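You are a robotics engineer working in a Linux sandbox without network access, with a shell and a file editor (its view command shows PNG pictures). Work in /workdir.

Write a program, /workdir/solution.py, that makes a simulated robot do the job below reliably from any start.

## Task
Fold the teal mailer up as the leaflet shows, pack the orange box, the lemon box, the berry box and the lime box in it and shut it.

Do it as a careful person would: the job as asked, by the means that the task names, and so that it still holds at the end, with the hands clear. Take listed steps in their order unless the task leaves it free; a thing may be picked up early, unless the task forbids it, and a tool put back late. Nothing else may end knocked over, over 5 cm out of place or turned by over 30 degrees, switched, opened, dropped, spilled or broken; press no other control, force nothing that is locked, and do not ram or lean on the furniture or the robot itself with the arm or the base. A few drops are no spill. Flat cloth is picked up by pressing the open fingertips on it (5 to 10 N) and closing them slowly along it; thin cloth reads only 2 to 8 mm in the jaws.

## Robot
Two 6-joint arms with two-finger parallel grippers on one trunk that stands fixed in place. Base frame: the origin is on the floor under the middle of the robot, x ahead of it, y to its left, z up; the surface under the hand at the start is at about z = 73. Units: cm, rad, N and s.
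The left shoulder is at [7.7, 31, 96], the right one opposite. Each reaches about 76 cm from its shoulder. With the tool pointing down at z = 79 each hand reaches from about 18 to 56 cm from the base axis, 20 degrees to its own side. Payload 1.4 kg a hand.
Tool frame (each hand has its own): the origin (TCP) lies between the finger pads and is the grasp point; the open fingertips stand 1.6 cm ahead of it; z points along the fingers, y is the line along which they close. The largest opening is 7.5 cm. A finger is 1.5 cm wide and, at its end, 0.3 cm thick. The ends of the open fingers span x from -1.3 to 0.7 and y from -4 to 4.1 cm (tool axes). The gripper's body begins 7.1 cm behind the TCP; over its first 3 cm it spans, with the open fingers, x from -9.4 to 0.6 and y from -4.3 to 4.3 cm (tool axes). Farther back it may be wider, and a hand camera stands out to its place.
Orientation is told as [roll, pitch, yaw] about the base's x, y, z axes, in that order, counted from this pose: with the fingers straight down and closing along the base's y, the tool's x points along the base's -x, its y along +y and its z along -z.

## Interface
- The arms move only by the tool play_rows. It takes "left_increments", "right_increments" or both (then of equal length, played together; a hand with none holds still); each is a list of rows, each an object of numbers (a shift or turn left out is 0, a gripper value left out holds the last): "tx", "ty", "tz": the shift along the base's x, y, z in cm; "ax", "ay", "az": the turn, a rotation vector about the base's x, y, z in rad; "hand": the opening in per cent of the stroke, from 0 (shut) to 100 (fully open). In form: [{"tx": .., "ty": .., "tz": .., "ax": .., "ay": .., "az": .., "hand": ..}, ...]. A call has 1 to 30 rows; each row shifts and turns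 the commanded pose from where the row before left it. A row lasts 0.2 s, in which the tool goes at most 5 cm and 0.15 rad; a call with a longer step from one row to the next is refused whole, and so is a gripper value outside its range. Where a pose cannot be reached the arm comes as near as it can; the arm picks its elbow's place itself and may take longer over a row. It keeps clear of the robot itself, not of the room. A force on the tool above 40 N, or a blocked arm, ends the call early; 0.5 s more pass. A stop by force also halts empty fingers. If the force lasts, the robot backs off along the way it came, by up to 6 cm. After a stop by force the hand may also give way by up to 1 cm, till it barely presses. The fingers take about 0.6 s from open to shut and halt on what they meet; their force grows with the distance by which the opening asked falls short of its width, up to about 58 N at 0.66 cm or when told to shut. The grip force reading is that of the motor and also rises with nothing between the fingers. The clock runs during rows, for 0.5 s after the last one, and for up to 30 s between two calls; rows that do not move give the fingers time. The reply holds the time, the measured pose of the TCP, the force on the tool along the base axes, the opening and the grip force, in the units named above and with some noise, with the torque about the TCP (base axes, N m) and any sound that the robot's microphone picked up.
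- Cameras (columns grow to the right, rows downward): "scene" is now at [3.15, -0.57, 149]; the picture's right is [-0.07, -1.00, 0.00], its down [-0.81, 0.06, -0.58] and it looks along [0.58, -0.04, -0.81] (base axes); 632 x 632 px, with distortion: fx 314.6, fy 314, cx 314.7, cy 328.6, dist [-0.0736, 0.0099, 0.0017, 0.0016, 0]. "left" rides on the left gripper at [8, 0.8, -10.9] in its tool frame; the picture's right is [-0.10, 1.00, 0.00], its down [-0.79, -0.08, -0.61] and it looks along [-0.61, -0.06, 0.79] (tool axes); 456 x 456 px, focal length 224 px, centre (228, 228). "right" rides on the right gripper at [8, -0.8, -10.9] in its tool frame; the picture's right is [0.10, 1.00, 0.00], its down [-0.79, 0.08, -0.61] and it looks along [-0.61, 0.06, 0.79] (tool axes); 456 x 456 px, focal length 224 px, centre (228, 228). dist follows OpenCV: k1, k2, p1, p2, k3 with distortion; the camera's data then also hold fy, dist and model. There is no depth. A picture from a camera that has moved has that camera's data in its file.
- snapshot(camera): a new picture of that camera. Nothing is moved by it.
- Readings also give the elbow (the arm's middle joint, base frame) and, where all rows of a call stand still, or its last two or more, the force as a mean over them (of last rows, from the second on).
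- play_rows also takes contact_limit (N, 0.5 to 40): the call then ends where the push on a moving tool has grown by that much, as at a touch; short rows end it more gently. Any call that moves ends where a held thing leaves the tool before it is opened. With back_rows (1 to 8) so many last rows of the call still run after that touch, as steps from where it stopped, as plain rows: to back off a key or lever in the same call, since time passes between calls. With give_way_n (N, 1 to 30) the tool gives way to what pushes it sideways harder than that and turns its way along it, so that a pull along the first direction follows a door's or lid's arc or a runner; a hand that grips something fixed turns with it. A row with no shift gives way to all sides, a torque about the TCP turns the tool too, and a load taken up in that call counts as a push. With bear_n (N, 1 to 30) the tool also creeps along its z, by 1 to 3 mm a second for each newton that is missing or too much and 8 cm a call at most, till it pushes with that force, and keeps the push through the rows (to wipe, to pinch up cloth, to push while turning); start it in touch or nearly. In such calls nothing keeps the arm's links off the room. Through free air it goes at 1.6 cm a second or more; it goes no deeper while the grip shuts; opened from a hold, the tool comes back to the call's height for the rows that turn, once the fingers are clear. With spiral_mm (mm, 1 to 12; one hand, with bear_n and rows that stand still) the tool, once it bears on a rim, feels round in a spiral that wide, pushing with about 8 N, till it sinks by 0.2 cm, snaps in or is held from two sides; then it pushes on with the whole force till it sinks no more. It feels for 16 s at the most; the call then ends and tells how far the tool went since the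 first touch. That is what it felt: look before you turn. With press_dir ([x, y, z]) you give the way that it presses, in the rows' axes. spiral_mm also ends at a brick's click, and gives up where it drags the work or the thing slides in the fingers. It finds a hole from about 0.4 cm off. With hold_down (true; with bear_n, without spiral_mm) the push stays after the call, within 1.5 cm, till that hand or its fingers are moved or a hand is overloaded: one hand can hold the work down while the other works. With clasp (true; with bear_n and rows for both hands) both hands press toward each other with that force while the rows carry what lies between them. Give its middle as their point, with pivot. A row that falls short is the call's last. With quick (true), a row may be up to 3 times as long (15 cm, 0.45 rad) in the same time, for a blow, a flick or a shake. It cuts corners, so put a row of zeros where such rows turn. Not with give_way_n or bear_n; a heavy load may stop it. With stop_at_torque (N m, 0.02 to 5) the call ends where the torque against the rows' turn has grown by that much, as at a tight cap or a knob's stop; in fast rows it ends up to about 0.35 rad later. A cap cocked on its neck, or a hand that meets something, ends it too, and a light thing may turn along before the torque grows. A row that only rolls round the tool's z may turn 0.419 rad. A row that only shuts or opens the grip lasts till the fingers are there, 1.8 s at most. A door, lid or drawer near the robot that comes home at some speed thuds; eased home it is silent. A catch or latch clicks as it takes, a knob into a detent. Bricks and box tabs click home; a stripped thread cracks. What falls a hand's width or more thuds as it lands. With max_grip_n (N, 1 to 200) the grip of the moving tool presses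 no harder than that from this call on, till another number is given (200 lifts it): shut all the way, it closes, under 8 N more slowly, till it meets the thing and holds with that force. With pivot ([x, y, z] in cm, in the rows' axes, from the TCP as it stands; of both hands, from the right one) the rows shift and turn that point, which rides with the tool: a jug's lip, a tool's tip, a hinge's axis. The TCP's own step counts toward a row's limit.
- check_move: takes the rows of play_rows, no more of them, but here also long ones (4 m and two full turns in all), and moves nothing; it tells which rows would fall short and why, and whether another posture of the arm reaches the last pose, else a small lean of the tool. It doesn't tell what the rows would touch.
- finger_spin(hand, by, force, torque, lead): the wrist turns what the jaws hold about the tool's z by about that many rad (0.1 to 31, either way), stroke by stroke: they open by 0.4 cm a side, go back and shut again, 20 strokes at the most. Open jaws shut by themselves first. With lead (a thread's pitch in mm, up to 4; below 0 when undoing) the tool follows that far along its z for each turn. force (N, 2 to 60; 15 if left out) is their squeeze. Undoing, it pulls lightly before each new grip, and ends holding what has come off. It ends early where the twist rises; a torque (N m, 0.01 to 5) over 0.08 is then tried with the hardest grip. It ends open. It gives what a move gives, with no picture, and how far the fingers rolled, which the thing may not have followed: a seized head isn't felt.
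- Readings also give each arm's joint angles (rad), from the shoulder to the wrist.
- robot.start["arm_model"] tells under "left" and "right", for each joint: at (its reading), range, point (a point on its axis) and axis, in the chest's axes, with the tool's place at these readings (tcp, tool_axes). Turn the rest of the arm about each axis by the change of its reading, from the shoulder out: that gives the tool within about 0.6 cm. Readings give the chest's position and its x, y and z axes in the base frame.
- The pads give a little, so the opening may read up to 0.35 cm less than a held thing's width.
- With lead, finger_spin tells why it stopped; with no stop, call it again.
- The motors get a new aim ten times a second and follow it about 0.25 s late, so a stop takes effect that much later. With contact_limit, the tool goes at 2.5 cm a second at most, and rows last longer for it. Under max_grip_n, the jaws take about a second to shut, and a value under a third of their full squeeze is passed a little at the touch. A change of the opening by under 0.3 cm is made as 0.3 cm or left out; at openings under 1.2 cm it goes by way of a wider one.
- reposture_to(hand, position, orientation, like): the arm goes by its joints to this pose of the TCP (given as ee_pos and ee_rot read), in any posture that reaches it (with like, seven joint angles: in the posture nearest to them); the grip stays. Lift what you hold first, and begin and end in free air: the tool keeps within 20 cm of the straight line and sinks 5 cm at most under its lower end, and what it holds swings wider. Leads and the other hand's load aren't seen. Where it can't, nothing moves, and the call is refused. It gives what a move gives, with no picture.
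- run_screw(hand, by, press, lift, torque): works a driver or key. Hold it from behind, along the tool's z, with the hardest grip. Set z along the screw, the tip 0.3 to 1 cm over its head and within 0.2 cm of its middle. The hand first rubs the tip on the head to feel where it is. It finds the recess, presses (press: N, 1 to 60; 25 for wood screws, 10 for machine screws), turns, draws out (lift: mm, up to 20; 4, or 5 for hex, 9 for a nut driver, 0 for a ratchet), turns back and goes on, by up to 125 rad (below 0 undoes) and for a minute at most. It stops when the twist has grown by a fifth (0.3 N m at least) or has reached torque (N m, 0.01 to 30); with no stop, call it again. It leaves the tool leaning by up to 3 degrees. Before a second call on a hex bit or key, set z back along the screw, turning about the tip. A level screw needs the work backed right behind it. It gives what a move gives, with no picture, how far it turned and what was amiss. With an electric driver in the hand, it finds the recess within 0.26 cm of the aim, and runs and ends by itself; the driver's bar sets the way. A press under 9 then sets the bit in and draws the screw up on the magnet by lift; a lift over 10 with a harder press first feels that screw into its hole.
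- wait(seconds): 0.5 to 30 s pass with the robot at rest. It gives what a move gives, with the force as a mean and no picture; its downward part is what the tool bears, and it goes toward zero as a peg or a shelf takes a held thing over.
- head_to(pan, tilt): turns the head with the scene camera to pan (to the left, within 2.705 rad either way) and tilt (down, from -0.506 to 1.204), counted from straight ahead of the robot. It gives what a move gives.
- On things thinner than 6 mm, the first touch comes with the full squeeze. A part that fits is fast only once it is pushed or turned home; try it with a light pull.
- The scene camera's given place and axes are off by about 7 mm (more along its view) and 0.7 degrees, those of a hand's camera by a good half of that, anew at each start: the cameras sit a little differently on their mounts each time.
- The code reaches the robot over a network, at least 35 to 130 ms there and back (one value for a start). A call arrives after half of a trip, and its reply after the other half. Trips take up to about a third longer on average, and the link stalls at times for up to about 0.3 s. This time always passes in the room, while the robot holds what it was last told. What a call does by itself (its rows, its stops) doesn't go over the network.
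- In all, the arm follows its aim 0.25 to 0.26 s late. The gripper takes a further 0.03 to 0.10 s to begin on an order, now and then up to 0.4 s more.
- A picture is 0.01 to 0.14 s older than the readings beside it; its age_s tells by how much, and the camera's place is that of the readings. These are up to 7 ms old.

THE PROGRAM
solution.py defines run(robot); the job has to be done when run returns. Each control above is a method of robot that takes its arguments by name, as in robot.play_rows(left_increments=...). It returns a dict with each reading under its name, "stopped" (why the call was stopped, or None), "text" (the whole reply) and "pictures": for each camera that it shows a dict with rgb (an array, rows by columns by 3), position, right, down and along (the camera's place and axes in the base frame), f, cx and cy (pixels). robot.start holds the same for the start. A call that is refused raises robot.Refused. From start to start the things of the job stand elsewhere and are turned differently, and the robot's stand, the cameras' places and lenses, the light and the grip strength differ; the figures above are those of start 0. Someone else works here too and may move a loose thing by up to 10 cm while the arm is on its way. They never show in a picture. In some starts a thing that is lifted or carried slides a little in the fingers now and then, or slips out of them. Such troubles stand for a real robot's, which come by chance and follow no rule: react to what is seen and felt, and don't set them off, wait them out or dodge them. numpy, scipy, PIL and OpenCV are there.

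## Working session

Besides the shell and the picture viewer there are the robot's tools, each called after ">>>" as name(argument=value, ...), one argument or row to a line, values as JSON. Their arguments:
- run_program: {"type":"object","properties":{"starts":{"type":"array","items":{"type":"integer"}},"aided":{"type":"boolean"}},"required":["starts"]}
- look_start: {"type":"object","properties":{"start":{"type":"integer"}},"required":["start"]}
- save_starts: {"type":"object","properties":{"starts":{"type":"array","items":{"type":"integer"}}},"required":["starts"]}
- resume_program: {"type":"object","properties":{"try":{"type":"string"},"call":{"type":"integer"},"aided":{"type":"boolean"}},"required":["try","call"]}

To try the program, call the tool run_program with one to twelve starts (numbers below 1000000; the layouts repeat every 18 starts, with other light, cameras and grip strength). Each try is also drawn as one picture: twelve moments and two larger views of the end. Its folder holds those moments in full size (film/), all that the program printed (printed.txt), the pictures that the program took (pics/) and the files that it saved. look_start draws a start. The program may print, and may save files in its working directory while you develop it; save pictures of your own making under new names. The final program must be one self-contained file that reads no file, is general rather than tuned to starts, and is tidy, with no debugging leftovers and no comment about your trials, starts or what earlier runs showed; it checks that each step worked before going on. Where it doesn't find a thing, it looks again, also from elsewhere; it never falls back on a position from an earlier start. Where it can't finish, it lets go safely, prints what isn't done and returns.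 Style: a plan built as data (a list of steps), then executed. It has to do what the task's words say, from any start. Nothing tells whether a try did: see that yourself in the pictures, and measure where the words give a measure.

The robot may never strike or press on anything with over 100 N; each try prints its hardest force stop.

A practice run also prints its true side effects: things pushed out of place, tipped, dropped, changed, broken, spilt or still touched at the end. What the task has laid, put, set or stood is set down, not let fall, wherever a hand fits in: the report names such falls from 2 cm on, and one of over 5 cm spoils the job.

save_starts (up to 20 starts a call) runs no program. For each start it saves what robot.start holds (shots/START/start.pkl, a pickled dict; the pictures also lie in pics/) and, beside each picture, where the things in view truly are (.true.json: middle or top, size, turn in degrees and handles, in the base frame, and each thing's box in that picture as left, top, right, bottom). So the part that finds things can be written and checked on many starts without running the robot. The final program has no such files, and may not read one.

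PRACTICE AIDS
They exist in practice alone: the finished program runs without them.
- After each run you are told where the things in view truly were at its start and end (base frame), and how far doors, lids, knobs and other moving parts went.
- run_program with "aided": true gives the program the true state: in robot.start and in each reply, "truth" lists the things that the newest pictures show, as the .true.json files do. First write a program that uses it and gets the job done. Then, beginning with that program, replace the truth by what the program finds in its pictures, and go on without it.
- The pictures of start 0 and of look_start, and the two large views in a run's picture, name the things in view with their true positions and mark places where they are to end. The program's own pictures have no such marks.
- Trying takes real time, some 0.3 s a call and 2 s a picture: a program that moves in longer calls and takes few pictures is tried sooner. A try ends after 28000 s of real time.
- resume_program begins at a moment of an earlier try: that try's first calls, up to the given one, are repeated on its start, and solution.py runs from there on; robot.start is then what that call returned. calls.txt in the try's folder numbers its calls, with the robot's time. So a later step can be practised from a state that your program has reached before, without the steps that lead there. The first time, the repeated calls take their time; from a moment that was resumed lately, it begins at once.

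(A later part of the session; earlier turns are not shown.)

>>> run_program(
  starts=[100,101,102,103,104,105,106,107,108,109],
  aided=false,
)

```text
start 100: the program ran to its end; ended at 1541 s after 853 calls; force stops 1, the hardest at 40 N; side effects: none; picture: runs/181_start100/film.png
truly, at the start (base frame, cm): teal mailer middle [43.1, -2.2, 73.1], turned 40.0 degrees; orange box middle [62.1, 13.2, 73.9], turned -167.0 degrees; teal mailer inside top [42.9, -1.9, 73.2], turned 40.0 degrees; lemon box middle [56.5, -44.8, 73.9], turned 177.0 degrees; berry box middle [67.2, 22.1, 73.9], turned 8.0 degrees; lime box middle [53.9, -30.7, 73.9], turned -55.0 degrees; ring burr middle [43.5, 53.5, 74.3], turned -120.0 degrees; mill crank middle [49.0, 45.3, 76.1], turned -90.0 degrees; setting wheel middle [55.0, 48.3, 74.4], turned 90.0 degrees; domed thumb nut middle [55.0, 42.0, 75.0], turned 90.0 degrees; teal mailer left inner wall middle [30.7, -12.6, 73.1], turned to -0.0 degrees (shut 90.0, open 0.0); parts board middle [55.0, 45.0, 74.1], turned -90.0 degrees; mill spindle middle [61.0, 48.5, 80.0], turned 90.0 degrees; teal mailer left wall top middle [32.8, -10.9, 73.1], turned to -0.0 degrees (shut 90.0, open 0.0); teal mailer left outer wall middle [34.9, -9.2, 73.1], turned to -0.0 degrees (shut 90.0, open 0.0); teal mailer left front ear middle [40.0, -14.3, 73.1], turned to -0.0 degrees (shut 90.0, open 0.0)
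truly, at the end (base frame, cm): cracked liner middle [49.5, -54.0, 81.7], turned 90.0 degrees; ring burr middle [43.5, 53.5, 74.3], turned -120.0 degrees; mill crank middle [49.0, 45.3, 76.1], turned -90.0 degrees; flask cup middle [47.5, -70.0, 89.6], turned -90.0 degrees; domed thumb nut middle [55.0, 42.0, 75.0], turned 90.0 degrees; teal mailer right wall top middle [42.4, -13.4, 78.1], turned to 89.8 degrees (shut 90.0, open 0.0); setting wheel middle [55.0, 48.3, 74.4], turned 90.0 degrees; parts board middle [55.0, 45.0, 74.1], turned -90.0 degrees; teal mailer right outer wall middle [42.4, -13.6, 75.6], turned to 89.5 degrees (shut 90.0, open 0.0); teal mailer right inner wall middle [42.4, -13.1, 75.7], turned to 89.4 degrees (shut 90.0, open 0.0); mill spindle middle [61.0, 48.5, 80.0], turned 90.0 degrees; flask casing middle [47.5, -70.0, 80.5], turned -90.0 degrees; cone burr middle [61.0, 42.0, 75.1], turned 90.0 degrees; teal mailer front wall middle [37.3, -5.4, 75.6], turned to 89.1 degrees (shut 90.0, open 0.0); teal mailer lid middle [42.3, -5.3, 77.9], turned to 91.1 degrees (shut 90.0, open 0.0)
truly, parts that move: teal mailer left inner wall turns from 90 (shut) to 0 (open) degrees: -0 at the start, -0 to 107.3 on the way, 87.2 at the end; teal mailer left wall top turns from 90 (shut) to 0 (open) degrees: -0 at the start, -0.5 to 102.9 on the way, 91.9 at the end; teal mailer left outer wall turns from 90 (shut) to 0 (open) degrees: -0 at the start, -1.8 to 90.5 on the way, 89.5 at the end; teal mailer left front ear turns from 90 (shut) to 0 (open) degrees: -0 at the start, -27.8 to 152.9 on the way, 89.4 at the end; teal mailer tuck flap turns from 90 (shut) to 0 (open) degrees: -0 at the start, -0 to 123.5 on the way, 88.4 at the end; teal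 mailer right lid wing turns from 90 (shut) to 0 (open) degrees: 0 at the start, -19.9 to 145.7 on the way, 88.8 at the end; teal mailer back wall turns from 90 (shut) to 0 (open) degrees: -0 at the start, -0.1 to 144.1 on the way, 90.4 at the end; teal mailer lid turns from 90 (shut) to 0 (open) degrees: -0 at the start, -40.6 to 91.1 on the way, 91.1 at the end
lift the right side's edge: a move was cut short: stopped in row 4 (right hand): the force on the tool passed its limit at 40 N (the readings are from after the stop); the commanded pose is now the measured one
lift the left side's edge: a move was cut short: stopped in row 4 (left hand): the held thing left the tool; the commanded pose is now the measured one

start 101: the program ran to its end; ended at 1426 s after 778 calls; force stops 0; side effects: none; picture: runs/181_start101/film.png
truly, at the start (base frame, cm): teal mailer middle [28.3, -8.4, 73.1], turned -90.0 degrees; orange box middle [26.4, 13.1, 73.9], turned -13.0 degrees; teal mailer inside top [28.7, -8.3, 73.2], turned -90.0 degrees; lemon box middle [42.1, -37.9, 73.9], turned -35.0 degrees; berry box middle [43.9, 6.7, 74.0], turned 130.0 degrees; lime box middle [25.2, -37.6, 73.9], turned 4.0 degrees; teal mailer left outer wall middle [28.3, 2.4, 73.1], turned to 0.0 degrees (shut 90.0, open 0.0); teal mailer left wall top middle [28.2, 5.2, 73.1], turned to 0.0 degrees (shut 90.0, open 0.0); teal mailer left front ear middle [21.0, 1.8, 73.1], turned to -0.0 degrees (shut 90.0, open 0.0); teal mailer left inner wall middle [28.2, 7.8, 73.1], turned to 0.0 degrees (shut 90.0, open 0.0); teal mailer left back ear middle [35.5, 1.8, 73.1], turned to 0.0 degrees (shut 90.0, open 0.0); teal mailer front wall middle [20.9, -8.4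, 73.1], turned to -0.0 degrees (shut 90.0, open 0.0); teal mailer back wall middle [35.7, -8.3, 73.1], turned to -0.0 degrees (shut 90.0, open 0.0); teal mailer left lid wing middle [43.1, 1.0, 73.1], turned to -0.0 degrees (shut 90.0, open 0.0); teal mailer lid middle [43.0, -8.3, 73.1], turned to -0.0 degrees (shut 90.0, open 0.0); teal mailer right inner wall middle [28.3, -24.5, 73.1], turned to -0.0 degrees (shut 90.0, open 0.0)
truly, at the end (base frame, cm): teal mailer middle [42.8, -4.6, 73.1], turned -89.0 degrees; orange box middle [37.5, -46.5, 73.9], turned -180.0 degrees; teal mailer inside top [43.2, -4.6, 73.2], turned -89.0 degrees; lemon box middle [42.1, -37.9, 73.9], turned -35.0 degrees; berry box middle [53.6, 18.9, 73.9], turned 179.0 degrees; lime box middle [25.2, -37.6, 73.9], turned 4.0 degrees; mill crank middle [39.0, 40.3, 76.1], turned -90.0 degrees; ring burr middle [33.5, 48.5, 74.3], turned -120.0 degrees; cracked liner middle [39.5, -59.0, 81.7], turned 90.0 degrees; domed thumb nut middle [45.0, 37.0, 75.0], turned 90.0 degrees; mill spindle middle [51.0, 43.5, 80.0], turned 90.0 degrees; setting wheel middle [45.0, 43.3, 74.4], turned 90.0 degrees; parts board middle [45.0, 40.0, 74.1], turned -90.0 degrees; cone burr middle [51.0, 37.0, 75.1], turned 90.0 degrees; mill body middle [47.0, 60.0, 76.5], turned -90.0 degrees; flask cup middle [37.5, -75.0, 89.6], turned -90.0 degrees
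truly, parts that move: teal mailer left outer wall turns from 90 (shut) to 0 (open) degrees: 0 at the start, -2.6 to 22.7 on the way, 5.3 at the end; teal mailer left wall top turns from 90 (shut) to 0 (open) degrees: 0 at the start, -5.1 to 11.2 on the way, -0.3 at the end; teal mailer left front ear turns from 90 (shut) to 0 (open) degrees: -0 at the start, -27.7 to 152.9 on the way, 90.4 at the end; teal mailer left inner wall turns from 90 (shut) to 0 (open) degrees: 0 at the start, 0 to 83.5 on the way, 44.7 at the end; teal mailer left back ear turns from 90 (shut) to 0 (open) degrees: 0 at the start, -8.7 to 150.1 on the way, 71.5 at the end; teal mailer front wall turns from 90 (shut) to 0 (open) degrees: -0 at the start, -0 to 149.8 on the way, 91.5 at the end; teal mailer back wall turns from 90 (shut) to 0 (open) degrees: -0 at the start, -0.2 to 144.8 on the way, 88.6 at the end; teal mailer left lid wing turns from 90 (shut) to 0 (open) degrees: -0 at the start, -0 to 0.5 on the way, 0.2 at the end
Stopped: could not roll the left side over and latch it. Not done: roll the left side over and latch it; pack the orange box; pack the lemon box; pack the berry box; pack the lime box; close up the packed boxes; fold the left wing in; fold the right wing in; crease the tuck flap; lower the lid; lead the tuck flap in; press the lid shut.

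start 102: the program ran to its end; ended at 1432 s after 771 calls; force stops 0; side effects: none; picture: runs/181_start102/film.png
truly, at the start (base frame, cm): teal mailer middle [31.2, 6.3, 73.1], turned -92.0 degrees; orange box middle [33.1, 23.4, 74.1], turned -13.0 degrees; teal mailer inside top [31.6, 6.3, 73.2], turned -92.0 degrees; lemon box middle [41.0, -21.9, 73.9], turned -172.0 degrees; berry box middle [52.9, 13.2, 74.1], turned 14.0 degrees; lime box middle [37.4, -30.5, 73.9], turned 88.0 degrees; teal mailer left wall top middle [31.7, 19.8, 73.1], turned to -0.0 degrees (shut 90.0, open 0.0); teal mailer left outer wall middle [31.6, 17.1, 73.1], turned to -0.0 degrees (shut 90.0, open 0.0); teal mailer left back ear middle [38.8, 16.1, 73.1], turned to 0.0 degrees (shut 90.0, open 0.0); teal mailer left inner wall middle [31.9, 22.5, 73.1], turned to -0.0 degrees (shut 90.0, open 0.0); teal mailer right inner wall middle [30.5, -9.9, 73.1], turned to -0.0 degrees (shut 90.0, open 0.0); teal mailer right wall top middle [30.6, -7.2, 73.1], turned to -0.0 degrees (shut 90.0, open 0.0); teal mailer left front ear middle [24.4, 16.7, 73.1], turned to -0.0 degrees (shut 90.0, open 0.0); teal mailer right outer wall middle [30.7, -4.5, 73.1], turned to -0.0 degrees (shut 90.0, open 0.0); teal mailer left lid wing middle [46.4, 15.0, 73.1], turned to 0.0 degrees (shut 90.0, open 0.0); teal mailer right back ear middle [38.0, -4.1, 73.1], turned to -0.0 degrees (shut 90.0, open 0.0)
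truly, at the end (base frame, cm): cracked liner middle [39.5, -49.0, 81.7], turned 90.0 degrees; flask cup middle [37.5, -65.0, 89.6], turned -90.0 degrees; mill crank middle [39.0, 50.3, 76.1], turned -90.0 degrees; domed thumb nut middle [45.0, 47.0, 75.0], turned 90.0 degrees; ring burr middle [33.5, 58.5, 74.3], turned -120.0 degrees; flask casing middle [37.5, -65.0, 80.5], turned -90.0 degrees; parts board middle [45.0, 50.0, 74.1], turned -90.0 degrees; setting wheel middle [45.0, 53.3, 74.4], turned 90.0 degrees; mill spindle middle [51.0, 53.5, 80.0], turned 90.0 degrees; cone burr middle [51.0, 47.0, 75.1], turned 90.0 degrees; teal mailer right wall top middle [42.8, -9.9, 78.1], turned to 91.1 degrees (shut 90.0, open 0.0); mill body middle [47.0, 70.0, 76.5], turned -90.0 degrees; teal mailer right outer wall middle [42.8, -10.1, 75.6], turned to 89.5 degrees (shut 90.0, open 0.0); teal mailer right inner wall middle [42.8, -9.6, 75.7], turned to 88.1 degrees (shut 90.0, open 0.0); teal mailer left wall top middle [43.0, 6.3, 78.1], turned to 91.0 degrees (shut 90.0, open 0.0)
truly, parts that move: teal mailer left wall top turns from 90 (shut) to 0 (open) degrees: -0 at the start, -0.6 to 103.1 on the way, 91 at the end; teal mailer left outer wall turns from 90 (shut) to 0 (open) degrees: -0 at the start, -1.1 to 90.5 on the way, 89.5 at the end; teal mailer left back ear turns from 90 (shut) to 0 (open) degrees: 0 at the start, -6.4 to 142.2 on the way, 89.4 at the end; teal mailer left inner wall turns from 90 (shut) to 0 (open) degrees: -0 at the start, -0 to 107.8 on the way, 88.2 at the end; teal mailer right inner wall turns from 90 (shut) to 0 (open) degrees: -0 at the start, -0 to 108.9 on the way, 88.1 at the end; teal mailer right wall top turns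 from 90 (shut) to 0 (open) degrees: -0 at the start, -0.1 to 94.7 on the way, 91.1 at the end; teal mailer left front ear turns from 90 (shut) to 0 (open) degrees: -0 at the start, -25.7 to 150.6 on the way, 89.4 at the end; teal mailer right outer wall turns from 90 (shut) to 0 (open) degrees: -0 at the start, -0.2 to 90.5 on the way, 89.5 at the end
lift the left side's edge: a move was cut short: stopped in row 4 (left hand): the held thing left the tool; the commanded pose is now the measured one

start 103: the program ran to its end; ended at 500 s after 275 calls; force stops 1, the hardest at 40 N; side effects: none; picture: runs/181_start103/film.png
truly, at the start (base frame, cm): teal mailer middle [25.4, 5.1, 73.1], turned -85.0 degrees; orange box middle [48.3, 23.4, 73.9], turned -137.0 degrees; teal mailer inside top [25.8, 5.2, 73.2], turned -85.0 degrees; lemon box middle [35.0, -25.8, 73.9], turned -14.0 degrees; berry box middle [36.1, 34.0, 73.9], turned -129.0 degrees; lime box middle [54.0, -22.0, 73.9], turned -68.0 degrees; teal mailer right inner wall middle [26.7, -11.0, 73.1], turned to -0.0 degrees (shut 90.0, open 0.0); teal mailer right back ear middle [33.4, -4.4, 73.1], turned to 0.0 degrees (shut 90.0, open 0.0); teal mailer right wall top middle [26.5, -8.3, 73.1], turned to -0.0 degrees (shut 90.0, open 0.0); teal mailer left back ear middle [31.7, 15.8, 73.1], turned to 0.0 degrees (shut 90.0, open 0.0); teal mailer left outer wall middle [24.5, 15.9, 73.1], turned to -0.0 degrees (shut 90.0, open 0.0); teal mailer right lid wing middle [40.9, -2.9, 73.1], turned to 0.0 degrees (shut 90.0, open 0.0); teal mailer left wall top middle [24.3, 18.6, 73.1], turned to -0.0 degrees (shut 90.0, open 0.0); teal mailer right outer wall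 middle [26.3, -5.6, 73.1], turned to -0.0 degrees (shut 90.0, open 0.0); teal mailer left inner wall middle [24.0, 21.3, 73.1], turned to -0.0 degrees (shut 90.0, open 0.0); teal mailer back wall middle [32.8, 5.8, 73.1], turned to -0.0 degrees (shut 90.0, open 0.0)
truly, at the end (base frame, cm): teal mailer middle [25.2, 3.1, 73.1], turned -100.0 degrees; orange box middle [46.9, 30.8, 73.9], turned 179.0 degrees; teal mailer inside top [25.6, 3.0, 73.2], turned -100.0 degrees; lemon box middle [35.0, -25.8, 73.9], turned -14.0 degrees; berry box middle [36.1, 34.0, 73.9], turned -129.0 degrees; lime box middle [37.1, -33.4, 73.9], turned 0.0 degrees; cracked liner middle [39.5, -44.0, 81.7], turned 90.0 degrees; flask cup middle [37.5, -60.0, 89.6], turned -90.0 degrees; flask casing middle [37.5, -60.0, 80.5], turned -90.0 degrees; mill crank middle [39.0, 55.3, 76.1], turned -90.0 degrees; domed thumb nut middle [45.0, 52.0, 75.0], turned 90.0 degrees; teal mailer left inner wall middle [28.0, 19.0, 73.1], turned to 0.5 degrees (shut 90.0, open 0.0); ring burr middle [33.5, 63.5, 74.3], turned -120.0 degrees; parts board middle [45.0, 55.0, 74.1], turned -90.0 degrees; teal mailer left wall top middle [27.5, 16.4, 73.1], turned to -0.5 degrees (shut 90.0, open 0.0); cone burr middle [51.0, 52.0, 75.1], turned 90.0 degrees
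truly, parts that move: teal mailer right inner wall turns from 90 (shut) to 0 (open) degrees: -0 at the start, -0 to -0 on the way, 0 at the end; teal mailer right back ear turns from 90 (shut) to 0 (open) degrees: 0 at the start, 0 to 0.4 on the way, 0.4 at the end; teal mailer right wall top turns from 90 (shut) to 0 (open) degrees: -0 at the start, -0 to -0 on the way, 0 at the end; teal mailer left back ear turns from 90 (shut) to 0 (open) degrees: 0 at the start, 0 to 0.1 on the way, 0.1 at the end; teal mailer left outer wall turns from 90 (shut) to 0 (open) degrees: -0 at the start, -0.1 to 1.8 on the way, 0 at the end; teal mailer right lid wing turns from 90 (shut) to 0 (open) degrees: 0 at the start, 0 to 40.8 on the way, 21.9 at the end; teal mailer left wall top turns from 90 (shut) to 0 (open) degrees: -0 at the start, -0.5 to 0.4 on the way, -0.5 at the end; teal mailer right outer wall turns from 90 (shut) to 0 (open) degrees: -0 at the start, -0 to 0.1 on the way, 0 at the end
slide the mailer to its place: a pose was out of reach
slide the mailer to its place: a pose was out of reach
slide the mailer to its place: a pose was out of reach
slide the mailer to its place: a pose was out of reach
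slide the mailer to its place: a pose was out of reach
slide the mailer to its place: a pose was out of reach
slide the mailer to its place: a pose was out of reach
slide the mailer to its place: a pose was out of reach
slide the mailer to its place: a pose was out of reach
slide the mailer to its place: a pose was out of reach
slide the mailer to its place: a pose was out of reach
slide the mailer to its place: a pose was out of reach
slide the mailer to its place: a pose was out of reach
slide the mailer to its place: a pose was out of reach
Stopped: could not slide the mailer to its place. Not done: raise the back wall; slide the mailer to its place; crease the back wall; raise the front wall; crease the front wall; fold the right ears in; fold the left ears in; flatten the right wing; roll the right side over and latch it; roll the left side over and latch it; pack the orange box; pack the lemon box; pack the berry box; pack the lime box; close up the packed boxes; fold the left wing in; fold the right wing in; crease the tuck flap; lower the lid; lead the tuck flap in; press the lid shut.

start 104: the program ran to its end; ended at 1509 s after 772 calls; force stops 1, the hardest at 40 N; side effects: none; picture: runs/181_start104/film.png
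truly, at the start (base frame, cm): teal mailer middle [32.0, 9.6, 73.1], turned -52.0 degrees; orange box middle [37.8, 31.4, 74.0], turned 98.0 degrees; teal mailer inside top [32.3, 9.8, 73.2], turned -52.0 degrees; lemon box middle [40.1, -31.9, 73.9], turned -134.0 degrees; berry box middle [56.4, 33.3, 73.9], turned 43.0 degrees; lime box middle [56.9, -20.8, 73.9], turned 138.0 degrees; teal mailer left back ear middle [31.4, 22.0, 73.1], turned to 0.0 degrees (shut 90.0, open 0.0); teal mailer left lid wing middle [37.9, 26.0, 73.1], turned to -0.0 degrees (shut 90.0, open 0.0); teal mailer back wall middle [37.8, 14.1, 73.1], turned to -0.0 degrees (shut 90.0, open 0.0); teal mailer lid middle [43.5, 18.6, 73.1], turned to -0.0 degrees (shut 90.0, open 0.0); teal mailer left outer wall middle [25.3, 18.1, 73.1], turned to 0.0 degrees (shut 90.0, open 0.0); teal mailer left wall top middle [23.6, 20.2, 73.1], turned to 0.0 degrees (shut 90.0, open 0.0); teal mailer tuck flap middle [49.0, 22.9, 73.1], turned to 0.0 degrees (shut 90.0, open 0.0); teal mailer left inner wall middle [22.0, 22.3, 73.1], turned to 0.0 degrees (shut 90.0, open 0.0); teal mailer right lid wing middle [49.4, 11.4, 73.1], turned to 0.0 degrees (shut 90.0, open 0.0); teal mailer right back ear middle [43.9, 6.0, 73.1], turned to 0.0 degrees (shut 90.0, open 0.0)
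truly, at the end (base frame, cm): cracked liner middle [44.5, -44.0, 81.7], turned 90.0 degrees; flask cup middle [42.5, -60.0, 89.6], turned -90.0 degrees; flask casing middle [42.5, -60.0, 80.5], turned -90.0 degrees; mill crank middle [44.0, 55.3, 76.1], turned -90.0 degrees; domed thumb nut middle [50.0, 52.0, 75.0], turned 90.0 degrees; ring burr middle [38.5, 63.5, 74.3], turned -120.0 degrees; parts board middle [50.0, 55.0, 74.1], turned -90.0 degrees; mill spindle middle [56.0, 58.5, 80.0], turned 90.0 degrees; cone burr middle [56.0, 52.0, 75.1], turned 90.0 degrees; teal mailer left wall top middle [42.9, 10.8, 78.1], turned to 91.1 degrees (shut 90.0, open 0.0); teal mailer left outer wall middle [42.9, 11.0, 75.6], turned to 89.5 degrees (shut 90.0, open 0.0); teal mailer left inner wall middle [42.9, 10.5, 75.7], turned to 88.1 degrees (shut 90.0, open 0.0)
truly, parts that move: teal mailer left back ear turns from 90 (shut) to 0 (open) degrees: 0 at the start, -4.3 to 141.5 on the way, 89.4 at the end; teal mailer left lid wing turns from 90 (shut) to 0 (open) degrees: -0 at the start, -0 to 152.7 on the way, 89.9 at the end; teal mailer back wall turns from 90 (shut) to 0 (open) degrees: -0 at the start, -0.2 to 141.3 on the way, 90.7 at the end; teal mailer lid turns from 90 (shut) to 0 (open) degrees: -0 at the start, -44.8 to 91.1 on the way, 91.1 at the end; teal mailer left outer wall turns from 90 (shut) to 0 (open) degrees: 0 at the start, -2 to 90.5 on the way, 89.5 at the end; teal mailer left wall top turns from 90 (shut) to 0 (open) degrees: 0 at the start, -1.2 to 103.1 on the way, 91.1 at the end; teal mailer tuck flap turns from 90 (shut) to 0 (open) degrees: 0 at the start, 0 to 124.5 on the way, 88.4 at the end; teal mailer left inner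 wall turns from 90 (shut) to 0 (open) degrees: 0 at the start, 0 to 107.6 on the way, 88.1 at the end

start 105: the program ran to its end; ended at 1588 s after 856 calls; force stops 0; side effects: none; picture: runs/181_start105/film.png
truly, at the start (base frame, cm): teal mailer middle [41.1, 5.4, 73.1], turned 120.0 degrees; orange box middle [47.8, 30.1, 73.9], turned 137.0 degrees; teal mailer inside top [40.8, 5.2, 73.2], turned 120.0 degrees; lemon box middle [38.9, -32.0, 73.9], turned -2.0 degrees; berry box middle [64.4, 24.5, 73.9], turned -70.0 degrees; lime box middle [53.3, -24.4, 73.9], turned 10.0 degrees; teal mailer left lid wing middle [32.9, -10.0, 73.1], turned to 0.0 degrees (shut 90.0, open 0.0); teal mailer left back ear middle [39.9, -6.9, 73.1], turned to 0.0 degrees (shut 90.0, open 0.0); teal mailer right back ear middle [29.8, 10.6, 73.1], turned to 0.0 degrees (shut 90.0, open 0.0); teal mailer left inner wall middle [49.2, -8.6, 73.1], turned to -0.0 degrees (shut 90.0, open 0.0); teal mailer left wall top middle [47.9, -6.3, 73.1], turned to -0.0 degrees (shut 90.0, open 0.0); teal mailer right outer wall middle [35.8, 14.8, 73.1], turned to -0.0 degrees (shut 90.0, open 0.0); teal mailer lid middle [28.4, -1.9, 73.1], turned to -0.0 degrees (shut 90.0, open 0.0); teal mailer right wall top middle [34.4, 17.2, 73.1], turned to -0.0 degrees (shut 90.0, open 0.0); teal mailer left outer wall middle [46.5, -3.9, 73.1], turned to -0.0 degrees (shut 90.0, open 0.0); teal mailer tuck flap middle [22.3, -5.3, 73.1], turned to -0.0 degrees (shut 90.0, open 0.0)
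truly, at the end (base frame, cm): flask cup middle [47.5, -60.0, 89.6], turned -90.0 degrees; cracked liner middle [49.5, -44.0, 81.7], turned 90.0 degrees; flask casing middle [47.5, -60.0, 80.5], turned -90.0 degrees; mill crank middle [49.0, 55.3, 76.1], turned -90.0 degrees; ring burr middle [43.5, 63.5, 74.3], turned -120.0 degrees; domed thumb nut middle [55.0, 52.0, 75.0], turned 90.0 degrees; teal mailer left wall top middle [41.9, 9.8, 78.1], turned to 92.3 degrees (shut 90.0, open 0.0); parts board middle [55.0, 55.0, 74.1], turned -90.0 degrees; setting wheel middle [55.0, 58.3, 74.4], turned 90.0 degrees; teal mailer left outer wall middle [41.9, 10.0, 75.6], turned to 89.5 degrees (shut 90.0, open 0.0); teal mailer left inner wall middle [41.9, 9.5, 75.7], turned to 86.8 degrees (shut 90.0, open 0.0); mill spindle middle [61.0, 58.5, 80.0], turned 90.0 degrees; teal mailer right wall top middle [43.0, -6.4, 78.1], turned to 90.0 degrees (shut 90.0, open 0.0); cone burr middle [61.0, 52.0, 75.1], turned 90.0 degrees
truly, parts that move: teal mailer left lid wing turns from 90 (shut) to 0 (open) degrees: 0 at the start, -0.7 to 151 on the way, 88.9 at the end; teal mailer left back ear turns from 90 (shut) to 0 (open) degrees: 0 at the start, -8.6 to 143.9 on the way, 89.4 at the end; teal mailer right back ear turns from 90 (shut) to 0 (open) degrees: 0 at the start, -8.6 to 150.2 on the way, 89.4 at the end; teal mailer left inner wall turns from 90 (shut) to 0 (open) degrees: -0 at the start, -0.6 to 107.2 on the way, 86.8 at the end; teal mailer left wall top turns from 90 (shut) to 0 (open) degrees: -0 at the start, -0.7 to 103.5 on the way, 92.3 at the end; teal mailer right outer wall turns from 90 (shut) to 0 (open) degrees: -0 at the start, -0.3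 to 90.6 on the way, 89.5 at the end; teal mailer lid turns from 90 (shut) to 0 (open) degrees: -0 at the start, -45.9 to 91.1 on the way, 91.1 at the end; teal mailer right wall top turns from 90 (shut) to 0 (open) degrees: -0 at the start, -0.2 to 103 on the way, 90 at the end

start 106: the program ran to its end; ended at 1577 s after 866 calls; force stops 0; side effects: none; picture: runs/181_start106/film.png
truly, at the start (base frame, cm): teal mailer middle [33.4, -9.3, 73.1], turned -75.0 degrees; orange box middle [48.0, 18.7, 73.9], turned -109.0 degrees; teal mailer inside top [33.8, -9.2, 73.2], turned -75.0 degrees; lemon box middle [34.1, -36.2, 73.9], turned -3.0 degrees; berry box middle [50.1, 8.5, 74.0], turned -152.0 degrees; lime box middle [51.2, -33.7, 73.9], turned -22.0 degrees; mill crank middle [44.0, 45.3, 76.1], turned -90.0 degrees; teal mailer right front ear middle [29.1, -21.0, 73.1], turned to -0.0 degrees (shut 90.0, open 0.0); teal mailer right outer wall middle [36.3, -19.8, 73.1], turned to -0.0 degrees (shut 90.0, open 0.0); teal mailer right wall top middle [37.0, -22.4, 73.1], turned to -0.0 degrees (shut 90.0, open 0.0); ring burr middle [38.5, 53.5, 74.3], turned -120.0 degrees; teal mailer right inner wall middle [37.7, -25.0, 73.1], turned to -0.0 degrees (shut 90.0, open 0.0); domed thumb nut middle [50.0, 42.0, 75.0], turned 90.0 degrees; setting wheel middle [50.0, 48.3, 74.4], turned 90.0 degrees; mill spindle middle [56.0, 48.5, 80.0], turned 90.0 degrees; teal mailer right back ear middle [43.1, -17.2, 73.1], turned to 0.0 degrees (shut 90.0, open 0.0)
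truly, at the end (base frame, cm): cracked liner middle [44.5, -54.0, 81.7], turned 90.0 degrees; mill crank middle [44.0, 45.3, 76.1], turned -90.0 degrees; ring burr middle [38.5, 53.5, 74.3], turned -120.0 degrees; domed thumb nut middle [50.0, 42.0, 75.0], turned 90.0 degrees; flask cup middle [42.5, -70.0, 89.6], turned -90.0 degrees; setting wheel middle [50.0, 48.3, 74.4], turned 90.0 degrees; parts board middle [50.0, 45.0, 74.1], turned -90.0 degrees; mill spindle middle [56.0, 48.5, 80.0], turned 90.0 degrees; teal mailer right wall top middle [42.4, -12.3, 78.1], turned to 89.6 degrees (shut 90.0, open 0.0); cone burr middle [56.0, 42.0, 75.1], turned 90.0 degrees; flask casing middle [42.5, -70.0, 80.5], turned -90.0 degrees; teal mailer right outer wall middle [42.4, -12.5, 75.6], turned to 89.5 degrees (shut 90.0, open 0.0); teal mailer right inner wall middle [42.4, -12.0, 75.7], turned to 89.6 degrees (shut 90.0, open 0.0); mill body middle [52.0, 65.0, 76.5], turned -90.0 degrees; teal mailer front wall middle [36.8, -4.7, 75.6], turned to 89.1 degrees (shut 90.0, open 0.0); teal mailer lid middle [41.7, -4.2, 77.9], turned to 91.1 degrees (shut 90.0, open 0.0)
truly, parts that move: teal mailer right front ear turns from 90 (shut) to 0 (open) degrees: -0 at the start, -26 to 153.9 on the way, 89.4 at the end; teal mailer right outer wall turns from 90 (shut) to 0 (open) degrees: -0 at the start, -0.3 to 90.6 on the way, 89.5 at the end; teal mailer right wall top turns from 90 (shut) to 0 (open) degrees: -0 at the start, -2.1 to 101.9 on the way, 89.6 at the end; teal mailer right inner wall turns from 90 (shut) to 0 (open) degrees: -0 at the start, -0 to 107.9 on the way, 89.6 at the end; teal mailer right back ear turns from 90 (shut) to 0 (open) degrees: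 0 at the start, -8.6 to 140.9 on the way, 89.4 at the end; teal mailer left back ear turns from 90 (shut) to 0 (open) degrees: 0 at the start, -8.6 to 140.1 on the way, 89.4 at the end; teal mailer left outer wall turns from 90 (shut) to 0 (open) degrees: 0 at the start, -0.7 to 90.6 on the way, 89.5 at the end; teal mailer left wall top turns from 90 (shut) to 0 (open) degrees: 0 at the start, -0.9 to 102 on the way, 88 at the end
lift the right front ear's edge: a pose was out of reach

start 107: the program ran to its end; ended at 1839 s after 980 calls; force stops 0; side effects: none; picture: runs/181_start107/film.png
truly, at the start (base frame, cm): teal mailer middle [37.8, -15.7, 73.1], turned -80.0 degrees; orange box middle [47.4, 18.1, 73.9], turned -54.0 degrees; teal mailer inside top [38.2, -15.6, 73.2], turned -80.0 degrees; lemon box middle [49.4, -37.9, 73.9], turned -55.0 degrees; berry box middle [57.3, 18.2, 73.9], turned -109.0 degrees; lime box middle [46.9, -29.6, 74.0], turned 170.0 degrees; mill crank middle [44.0, 45.3, 76.1], turned -90.0 degrees; ring burr middle [38.5, 53.5, 74.3], turned -120.0 degrees; domed thumb nut middle [50.0, 42.0, 75.0], turned 90.0 degrees; setting wheel middle [50.0, 48.3, 74.4], turned 90.0 degrees; teal mailer right front ear middle [32.5, -26.9, 73.1], turned to -0.0 degrees (shut 90.0, open 0.0); mill spindle middle [56.0, 48.5, 80.0], turned 90.0 degrees; parts board middle [50.0, 45.0, 74.1], turned -90.0 degrees; teal mailer front wall middle [30.6, -17.0, 73.1], turned to -0.0 degrees (shut 90.0, open 0.0); teal mailer right outer wall middle [39.8, -26.3, 73.1], turned to -0.0 degrees (shut 90.0, open 0.0); teal mailer right wall top middle [40.3, -29.0, 73.1], turned to 0.0 degrees (shut 90.0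, open 0.0)
truly, at the end (base frame, cm): cracked liner middle [44.5, -54.0, 81.7], turned 90.0 degrees; mill crank middle [44.0, 45.3, 76.1], turned -90.0 degrees; ring burr middle [38.5, 53.5, 74.3], turned -120.0 degrees; domed thumb nut middle [50.0, 42.0, 75.0], turned 90.0 degrees; flask cup middle [42.5, -70.0, 89.6], turned -90.0 degrees; setting wheel middle [50.0, 48.3, 74.4], turned 90.0 degrees; parts board middle [50.0, 45.0, 74.1], turned -90.0 degrees; mill spindle middle [56.0, 48.5, 80.0], turned 90.0 degrees; cone burr middle [56.0, 42.0, 75.1], turned 90.0 degrees; flask casing middle [42.5, -70.0, 80.5], turned -90.0 degrees; teal mailer right wall top middle [43.8, -14.1, 78.1], turned to 89.9 degrees (shut 90.0, open 0.0); teal mailer right outer wall middle [43.8, -14.3, 75.6], turned to 89.5 degrees (shut 90.0, open 0.0); teal mailer right inner wall middle [43.8, -13.8, 75.7], turned to 89.2 degrees (shut 90.0, open 0.0); mill body middle [52.0, 65.0, 76.5], turned -90.0 degrees; teal mailer front wall middle [38.5, -6.2, 75.6], turned to 89.1 degrees (shut 90.0, open 0.0); teal mailer lid middle [43.4, -6.0, 77.9], turned to 91.1 degrees (shut 90.0, open 0.0)
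truly, parts that move: teal mailer right front ear turns from 90 (shut) to 0 (open) degrees: -0 at the start, -26.3 to 144.6 on the way, 89.4 at the end; teal mailer front wall turns from 90 (shut) to 0 (open) degrees: -0 at the start, -0 to 148.2 on the way, 89.1 at the end; teal mailer right outer wall turns from 90 (shut) to 0 (open) degrees: -0 at the start, -0.5 to 90.6 on the way, 89.5 at the end; teal mailer right wall top turns from 90 (shut) to 0 (open) degrees: 0 at the start, -0.9 to 94.3 on the way, 89.9 at the end; teal mailer right inner wall turns from 90 (shut) to 0 (open) degrees: 0 at the start, 0 to 108.4 on the way, 89.2 at the end; teal mailer left inner wall turns from 90 (shut) to 0 (open) degrees: -0 at the start, -0 to 109 on the way, 89.1 at the end; teal mailer left wall top turns from 90 (shut) to 0 (open) degrees: -0 at the start, -1.2 to 101.4 on the way, 90 at the end; teal mailer left outer wall turns from 90 (shut) to 0 (open) degrees: -0 at the start, -2.9 to 90.5 on the way, 89.5 at the end
move the boxes aside: the box is not in the jaws
pack the orange box: the box is not in the jaws

start 108: the program ran to its end; ended at 1497 s after 799 calls; force stops 0; side effects: none; picture: runs/181_start108/film.png
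truly, at the start (base frame, cm): teal mailer middle [37.1, -0.8, 73.1], turned -73.0 degrees; orange box middle [58.7, 29.6, 73.9], turned -70.0 degrees; teal mailer inside top [37.4, -0.7, 73.2], turned -73.0 degrees; lemon box middle [55.3, -36.3, 73.9], turned -177.0 degrees; berry box middle [52.1, 15.4, 74.1], turned 45.0 degrees; lime box middle [53.8, -25.6, 73.9], turned -147.0 degrees; mill crank middle [44.0, 50.3, 76.1], turned -90.0 degrees; teal mailer right front ear middle [33.1, -12.6, 73.1], turned to -0.0 degrees (shut 90.0, open 0.0); teal mailer right wall top middle [41.1, -13.7, 73.1], turned to -0.0 degrees (shut 90.0, open 0.0); ring burr middle [38.5, 58.5, 74.3], turned -120.0 degrees; teal mailer right inner wall middle [41.8, -16.3, 73.1], turned to -0.0 degrees (shut 90.0, open 0.0); teal mailer right outer wall middle [40.2, -11.1, 73.1], turned to -0.0 degrees (shut 90.0, open 0.0); teal mailer right back ear middle [47.0, -8.3, 73.1], turned to 0.0 degrees (shut 90.0, open 0.0); teal mailer front wall middle [30.0, -2.9, 73.1], turned to -0.0 degrees (shut 90.0, open 0.0); domed thumb nut middle [50.0, 47.0, 75.0], turned 90.0 degrees; setting wheel middle [50.0, 53.3, 74.4], turned 90.0 degrees
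truly, at the end (base frame, cm): cracked liner middle [44.5, -49.0, 81.7], turned 90.0 degrees; flask cup middle [42.5, -65.0, 89.6], turned -90.0 degrees; mill crank middle [44.0, 50.3, 76.1], turned -90.0 degrees; ring burr middle [38.5, 58.5, 74.3], turned -120.0 degrees; domed thumb nut middle [50.0, 47.0, 75.0], turned 90.0 degrees; flask casing middle [42.5, -65.0, 80.5], turned -90.0 degrees; parts board middle [50.0, 50.0, 74.1], turned -90.0 degrees; setting wheel middle [50.0, 53.3, 74.4], turned 90.0 degrees; mill spindle middle [56.0, 53.5, 80.0], turned 90.0 degrees; cone burr middle [56.0, 47.0, 75.1], turned 90.0 degrees; teal mailer left wall top middle [43.3, 7.5, 78.1], turned to 91.7 degrees (shut 90.0, open 0.0); teal mailer right wall top middle [44.7, -8.6, 78.1], turned to 92.1 degrees (shut 90.0, open 0.0); teal mailer left outer wall middle [43.3, 7.7, 75.6], turned to 89.5 degrees (shut 90.0, open 0.0); teal mailer right outer wall middle [44.7, -8.9, 75.6], turned to 89.5 degrees (shut 90.0, open 0.0); teal mailer left inner wall middle [43.4, 7.2, 75.7], turned to 87.4 degrees (shut 90.0, open 0.0)
truly, parts that move: teal mailer right front ear turns from 90 (shut) to 0 (open) degrees: -0 at the start, -27.7 to 155.7 on the way, 89.4 at the end; teal mailer right wall top turns from 90 (shut) to 0 (open) degrees: -0 at the start, -0.1 to 102.9 on the way, 92.1 at the end; teal mailer right inner wall turns from 90 (shut) to 0 (open) degrees: -0 at the start, -0 to 106.5 on the way, 87.1 at the end; teal mailer right outer wall turns from 90 (shut) to 0 (open) degrees: -0 at the start, -0.2 to 90.6 on the way, 89.5 at the end; teal mailer right back ear turns from 90 (shut) to 0 (open) degrees: 0 at the start, -9 to 145.3 on the way, 89.4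 at the end; teal mailer front wall turns from 90 (shut) to 0 (open) degrees: -0 at the start, -0 to 148.7 on the way, 89.1 at the end; teal mailer left inner wall turns from 90 (shut) to 0 (open) degrees: 0 at the start, 0 to 107.8 on the way, 87.4 at the end; teal mailer back wall turns from 90 (shut) to 0 (open) degrees: -0 at the start, -0.3 to 144.9 on the way, 90.7 at the end

start 109: the program ran to its end; ended at 1525 s after 789 calls; force stops 0; side effects: none; picture: runs/181_start109/film.png
truly, at the start (base frame, cm): teal mailer middle [48.8, 7.8, 73.1], turned -94.0 degrees; orange box middle [56.3, 28.3, 73.9], turned -66.0 degrees; teal mailer inside top [49.2, 7.7, 73.2], turned -94.0 degrees; lemon box middle [61.4, -24.0, 73.9], turned -153.0 degrees; berry box middle [65.8, 12.9, 74.1], turned -151.0 degrees; lime box middle [50.9, -29.8, 73.9], turned -26.0 degrees; flask cup middle [52.5, -65.0, 89.6], turned -90.0 degrees; cracked liner middle [54.5, -49.0, 81.7], turned 90.0 degrees; flask casing middle [52.5, -65.0, 80.5], turned -90.0 degrees; teal mailer left front ear middle [42.4, 18.4, 73.1], turned to -0.0 degrees (shut 90.0, open 0.0); teal mailer front wall middle [41.5, 8.3, 73.1], turned to -0.0 degrees (shut 90.0, open 0.0); teal mailer left outer wall middle [49.6, 18.5, 73.1], turned to 0.0 degrees (shut 90.0, open 0.0); teal mailer right front ear middle [40.9, -1.8, 73.1], turned to -0.0 degrees (shut 90.0, open 0.0); teal mailer left wall top middle [49.8, 21.3, 73.1], turned to 0.0 degrees (shut 90.0, open 0.0); teal mailer left inner wall middle [50.0, 23.9, 73.1], turned to 0.0 degrees (shut 90.0, open 0.0); teal mailer right outer wall middle [48.1, -3.0, 73.1], turned to -0.0 degrees (shut 90.0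, open 0.0)
truly, at the end (base frame, cm): cracked liner middle [54.5, -49.0, 81.7], turned 90.0 degrees; flask cup middle [52.5, -65.0, 89.6], turned -90.0 degrees; ring burr middle [48.5, 58.5, 74.3], turned -120.0 degrees; mill crank middle [54.0, 50.3, 76.1], turned -90.0 degrees; flask casing middle [52.5, -65.0, 80.5], turned -90.0 degrees; teal mailer right wall top middle [41.9, -9.4, 78.1], turned to 93.4 degrees (shut 90.0, open 0.0); teal mailer right outer wall middle [41.9, -9.6, 75.6], turned to 89.5 degrees (shut 90.0, open 0.0); domed thumb nut middle [60.0, 47.0, 75.0], turned 90.0 degrees; teal mailer right inner wall middle [41.9, -9.1, 75.6], turned to 85.7 degrees (shut 90.0, open 0.0); teal mailer left wall top middle [41.4, 6.8, 78.1], turned to 91.9 degrees (shut 90.0, open 0.0); setting wheel middle [60.0, 53.3, 74.4], turned 90.0 degrees; parts board middle [60.0, 50.0, 74.1], turned -90.0 degrees
truly, parts that move: teal mailer left front ear turns from 90 (shut) to 0 (open) degrees: -0 at the start, -27.8 to 149.4 on the way, 89.4 at the end; teal mailer front wall turns from 90 (shut) to 0 (open) degrees: -0 at the start, -0 to 149 on the way, 89.1 at the end; teal mailer left outer wall turns from 90 (shut) to 0 (open) degrees: 0 at the start, -2.2 to 90.5 on the way, 89.5 at the end; teal mailer right front ear turns from 90 (shut) to 0 (open) degrees: -0 at the start, -27.7 to 150 on the way, 89.4 at the end; teal mailer left wall top turns from 90 (shut) to 0 (open) degrees: 0 at the start, -0.7 to 102.1 on the way, 91.9 at the end; teal mailer left inner wall turns from 90 (shut) to 0 (open) degrees: 0 at the start, 0 to 107.8 on the way, 87.2 at the end; teal mailer right outer wall turns from 90 (shut) to 0 (open) degrees: -0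 at the start, -0.2 to 90.6 on the way, 89.5 at the end; teal mailer right wall top turns from 90 (shut) to 0 (open) degrees: -0 at the start, -0.1 to 101.4 on the way, 93.4 at the end
```

```bash
cd /workdir; ls runs/181_start101 runs/181_start101/film; wc -l runs/181_start10[13]/calls.txt; cut -c1-170 runs/181_start103/calls.txt | sed -n '95,150p'
```

```text
runs/181_start101:
calls.txt
film
film.png
pics
printed.txt
solution.py

runs/181_start101/film:
00_0s.png
01_105s.png
02_229s.png
03_399s.png
04_534s.png
05_730s.png
06_887s.png
07_945s.png
08_1093s.png
09_1215s.png
10_1326s.png
11_1426s.png
  778 runs/181_start101/calls.txt
  275 runs/181_start103/calls.txt
 1053 total
95 176.7 s snapshot
96 192.3 s play_rows
97 193.6 s play_rows
98 194.4 s play_rows
99 195.1 s play_rows
100 195.9 s play_rows
101 195.9 s snapshot
102 197.5 s play_rows
103 199.5 s play_rows
104 201.0 s play_rows
105 203.1 s play_rows
106 204.7 s play_rows
107 209.2 s wait
108 212.3 s play_rows
109 215.2 s play_rows
110 215.3 s snapshot
111 215.3 s snapshot
112 215.4 s snapshot
113 220.2 s play_rows
114 221.7 s play_rows
115 222.4 s play_rows
116 223.2 s play_rows
117 223.2 s snapshot
118 224.9 s play_rows
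119 227.9 s play_rows
120 229.2 s play_rows
121 230.0 s play_rows
122 230.7 s play_rows
123 236.3 s play_rows
124 239.8 s play_rows
125 241.0 s play_rows
126 241.7 s play_rows
127 244.3 s wait
128 248.7 s play_rows
129 251.1 s play_rows
130 252.7 s play_rows
131 253.4 s reposture_to
132 254.8 s play_rows
133 256.4 s play_rows
134 257.1 s play_rows
135 258.9 s play_rows
136 264.5 s play_rows
137 266.5 s play_rows
138 277.0 s wait
139 282.0 s play_rows
140 285.0 s play_rows
141 285.7 s reposture_to
142 288.3 s play_rows
143 289.7 s play_rows
144 289.7 s snapshot
145 289.8 s snapshot
146 289.8 s snapshot
147 295.1 s play_rows
148 298.4 s play_rows
149 301.5 s play_rows
150 302.3 s reposture_to
```

View /workdir/runs/181_start103/film.png

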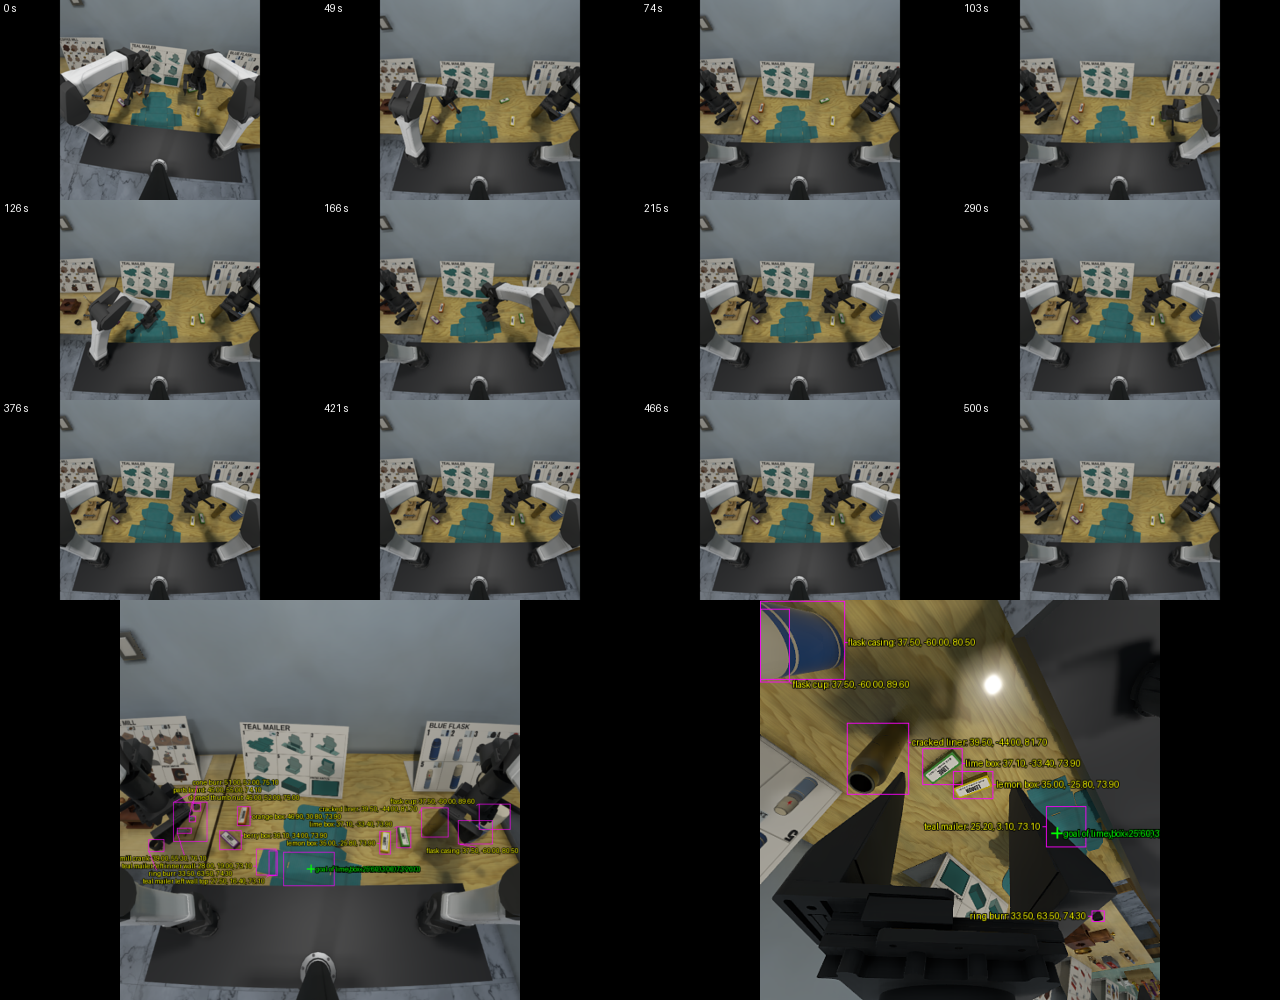

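```bash
cd /workdir; cut -c1-200 runs/181_start103/calls.txt | sed -n '150,166p' | tr '\n' ';'; ls runs/181_start103/pics | grep png | tr '\n' ' ' | cut -c1-1500; cat dev/film.py; cat runs/181_start103/pics/$(ls runs/181_start103/pics | grep json | tail -1)
```

```text
150 302.3 s reposture_to;151 303.0 s reposture_to;152 304.6 s play_rows;153 304.6 s snapshot;154 304.7 s snapshot;155 304.7 s snapshot;156 310.1 s play_rows;157 313.2 s play_rows;158 316.4 s play_rows;159 317.1 s reposture_to;160 317.9 s reposture_to;161 319.3 s play_rows;162 319.3 s snapshot;163 319.5 s snapshot;164 319.5 s snapshot;165 325.5 s play_rows;166 328.7 s play_rows;000_left.png 000_right.png 000_scene.png 003_scene.png 005_left.png 008_left.png 010_left.png 014_right.png 017_right.png 019_scene.png 022_left.png 038_scene.png 039_left.png 040_right.png 043_scene.png 047_right.png 069_scene.png 070_left.png 071_right.png 074_scene.png 081_scene.png 087_scene.png 088_left.png 089_right.png 092_scene.png 094_left.png 097_left.png 099_left.png 102_left.png 105_right.png 108_right.png 110_right.png 112_right.png 115_scene.png 122_scene.png 132_scene.png 133_left.png 134_right.png 139_scene.png 170_scene.png 171_left.png 172_right.png 179_scene.png 180_left.png 181_right.png 188_scene.png 189_left.png 190_right.png 197_scene.png 198_left.png 199_right.png 206_scene.png 207_left.png 208_right.png 215_scene.png 216_left.png 217_right.png 224_scene.png 225_left.png 226_right.png 233_scene.png 234_left.png 235_right.png 242_scene.png 243_left.png 244_right.png 251_scene.png 252_left.png 253_right.png 260_scene.png 261_left.png 262_right.png 269_scene.png 270_left.png 271_right.png 278_scene.png 279_left.png 280_right.png 287_scene.png 288_left.png 289_right.png 296_scene.png 297_left.png 298_right.png 
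exec(open('/workdir/dev/lab.py').read())
# film.py run camera n0 n1 step [cols size x0 y0 w]
a=sys.argv; R=[r for r in records(a[1]) if r['camera']==a[2] and int(a[3])<=r['n']<=int(a[4])][::int(a[5])]
cols,size,x0,y0,w=map(int,a[6:11]) if len(a)>6 else (5,260,212,210,208) if a[2]=='scene' else (5,260,0,0,456)
ims=[]
for r in R:
    im=cv2.resize(view_of(r).rgb[y0:y0+w,x0:x0+w],(size,size),interpolation=cv2.INTER_CUBIC); im=(255*(im/255)**.7).astype(np.uint8)
    cv2.putText(im,str(r['n']),(3,14),0,.5,(255,0,0),1); ims.append(im)
sheet(ims,cols)
{"position": [35.85, -31.13, 94.98], "right": [-0.9863, 0.1494, -0.069], "down": [-0.0234, 0.2875, 0.9575], "along": [0.163, 0.946, -0.2801], "f": 224.1, "cx": 228.0, "cy": 228.0, "age_s": 0.045}
```

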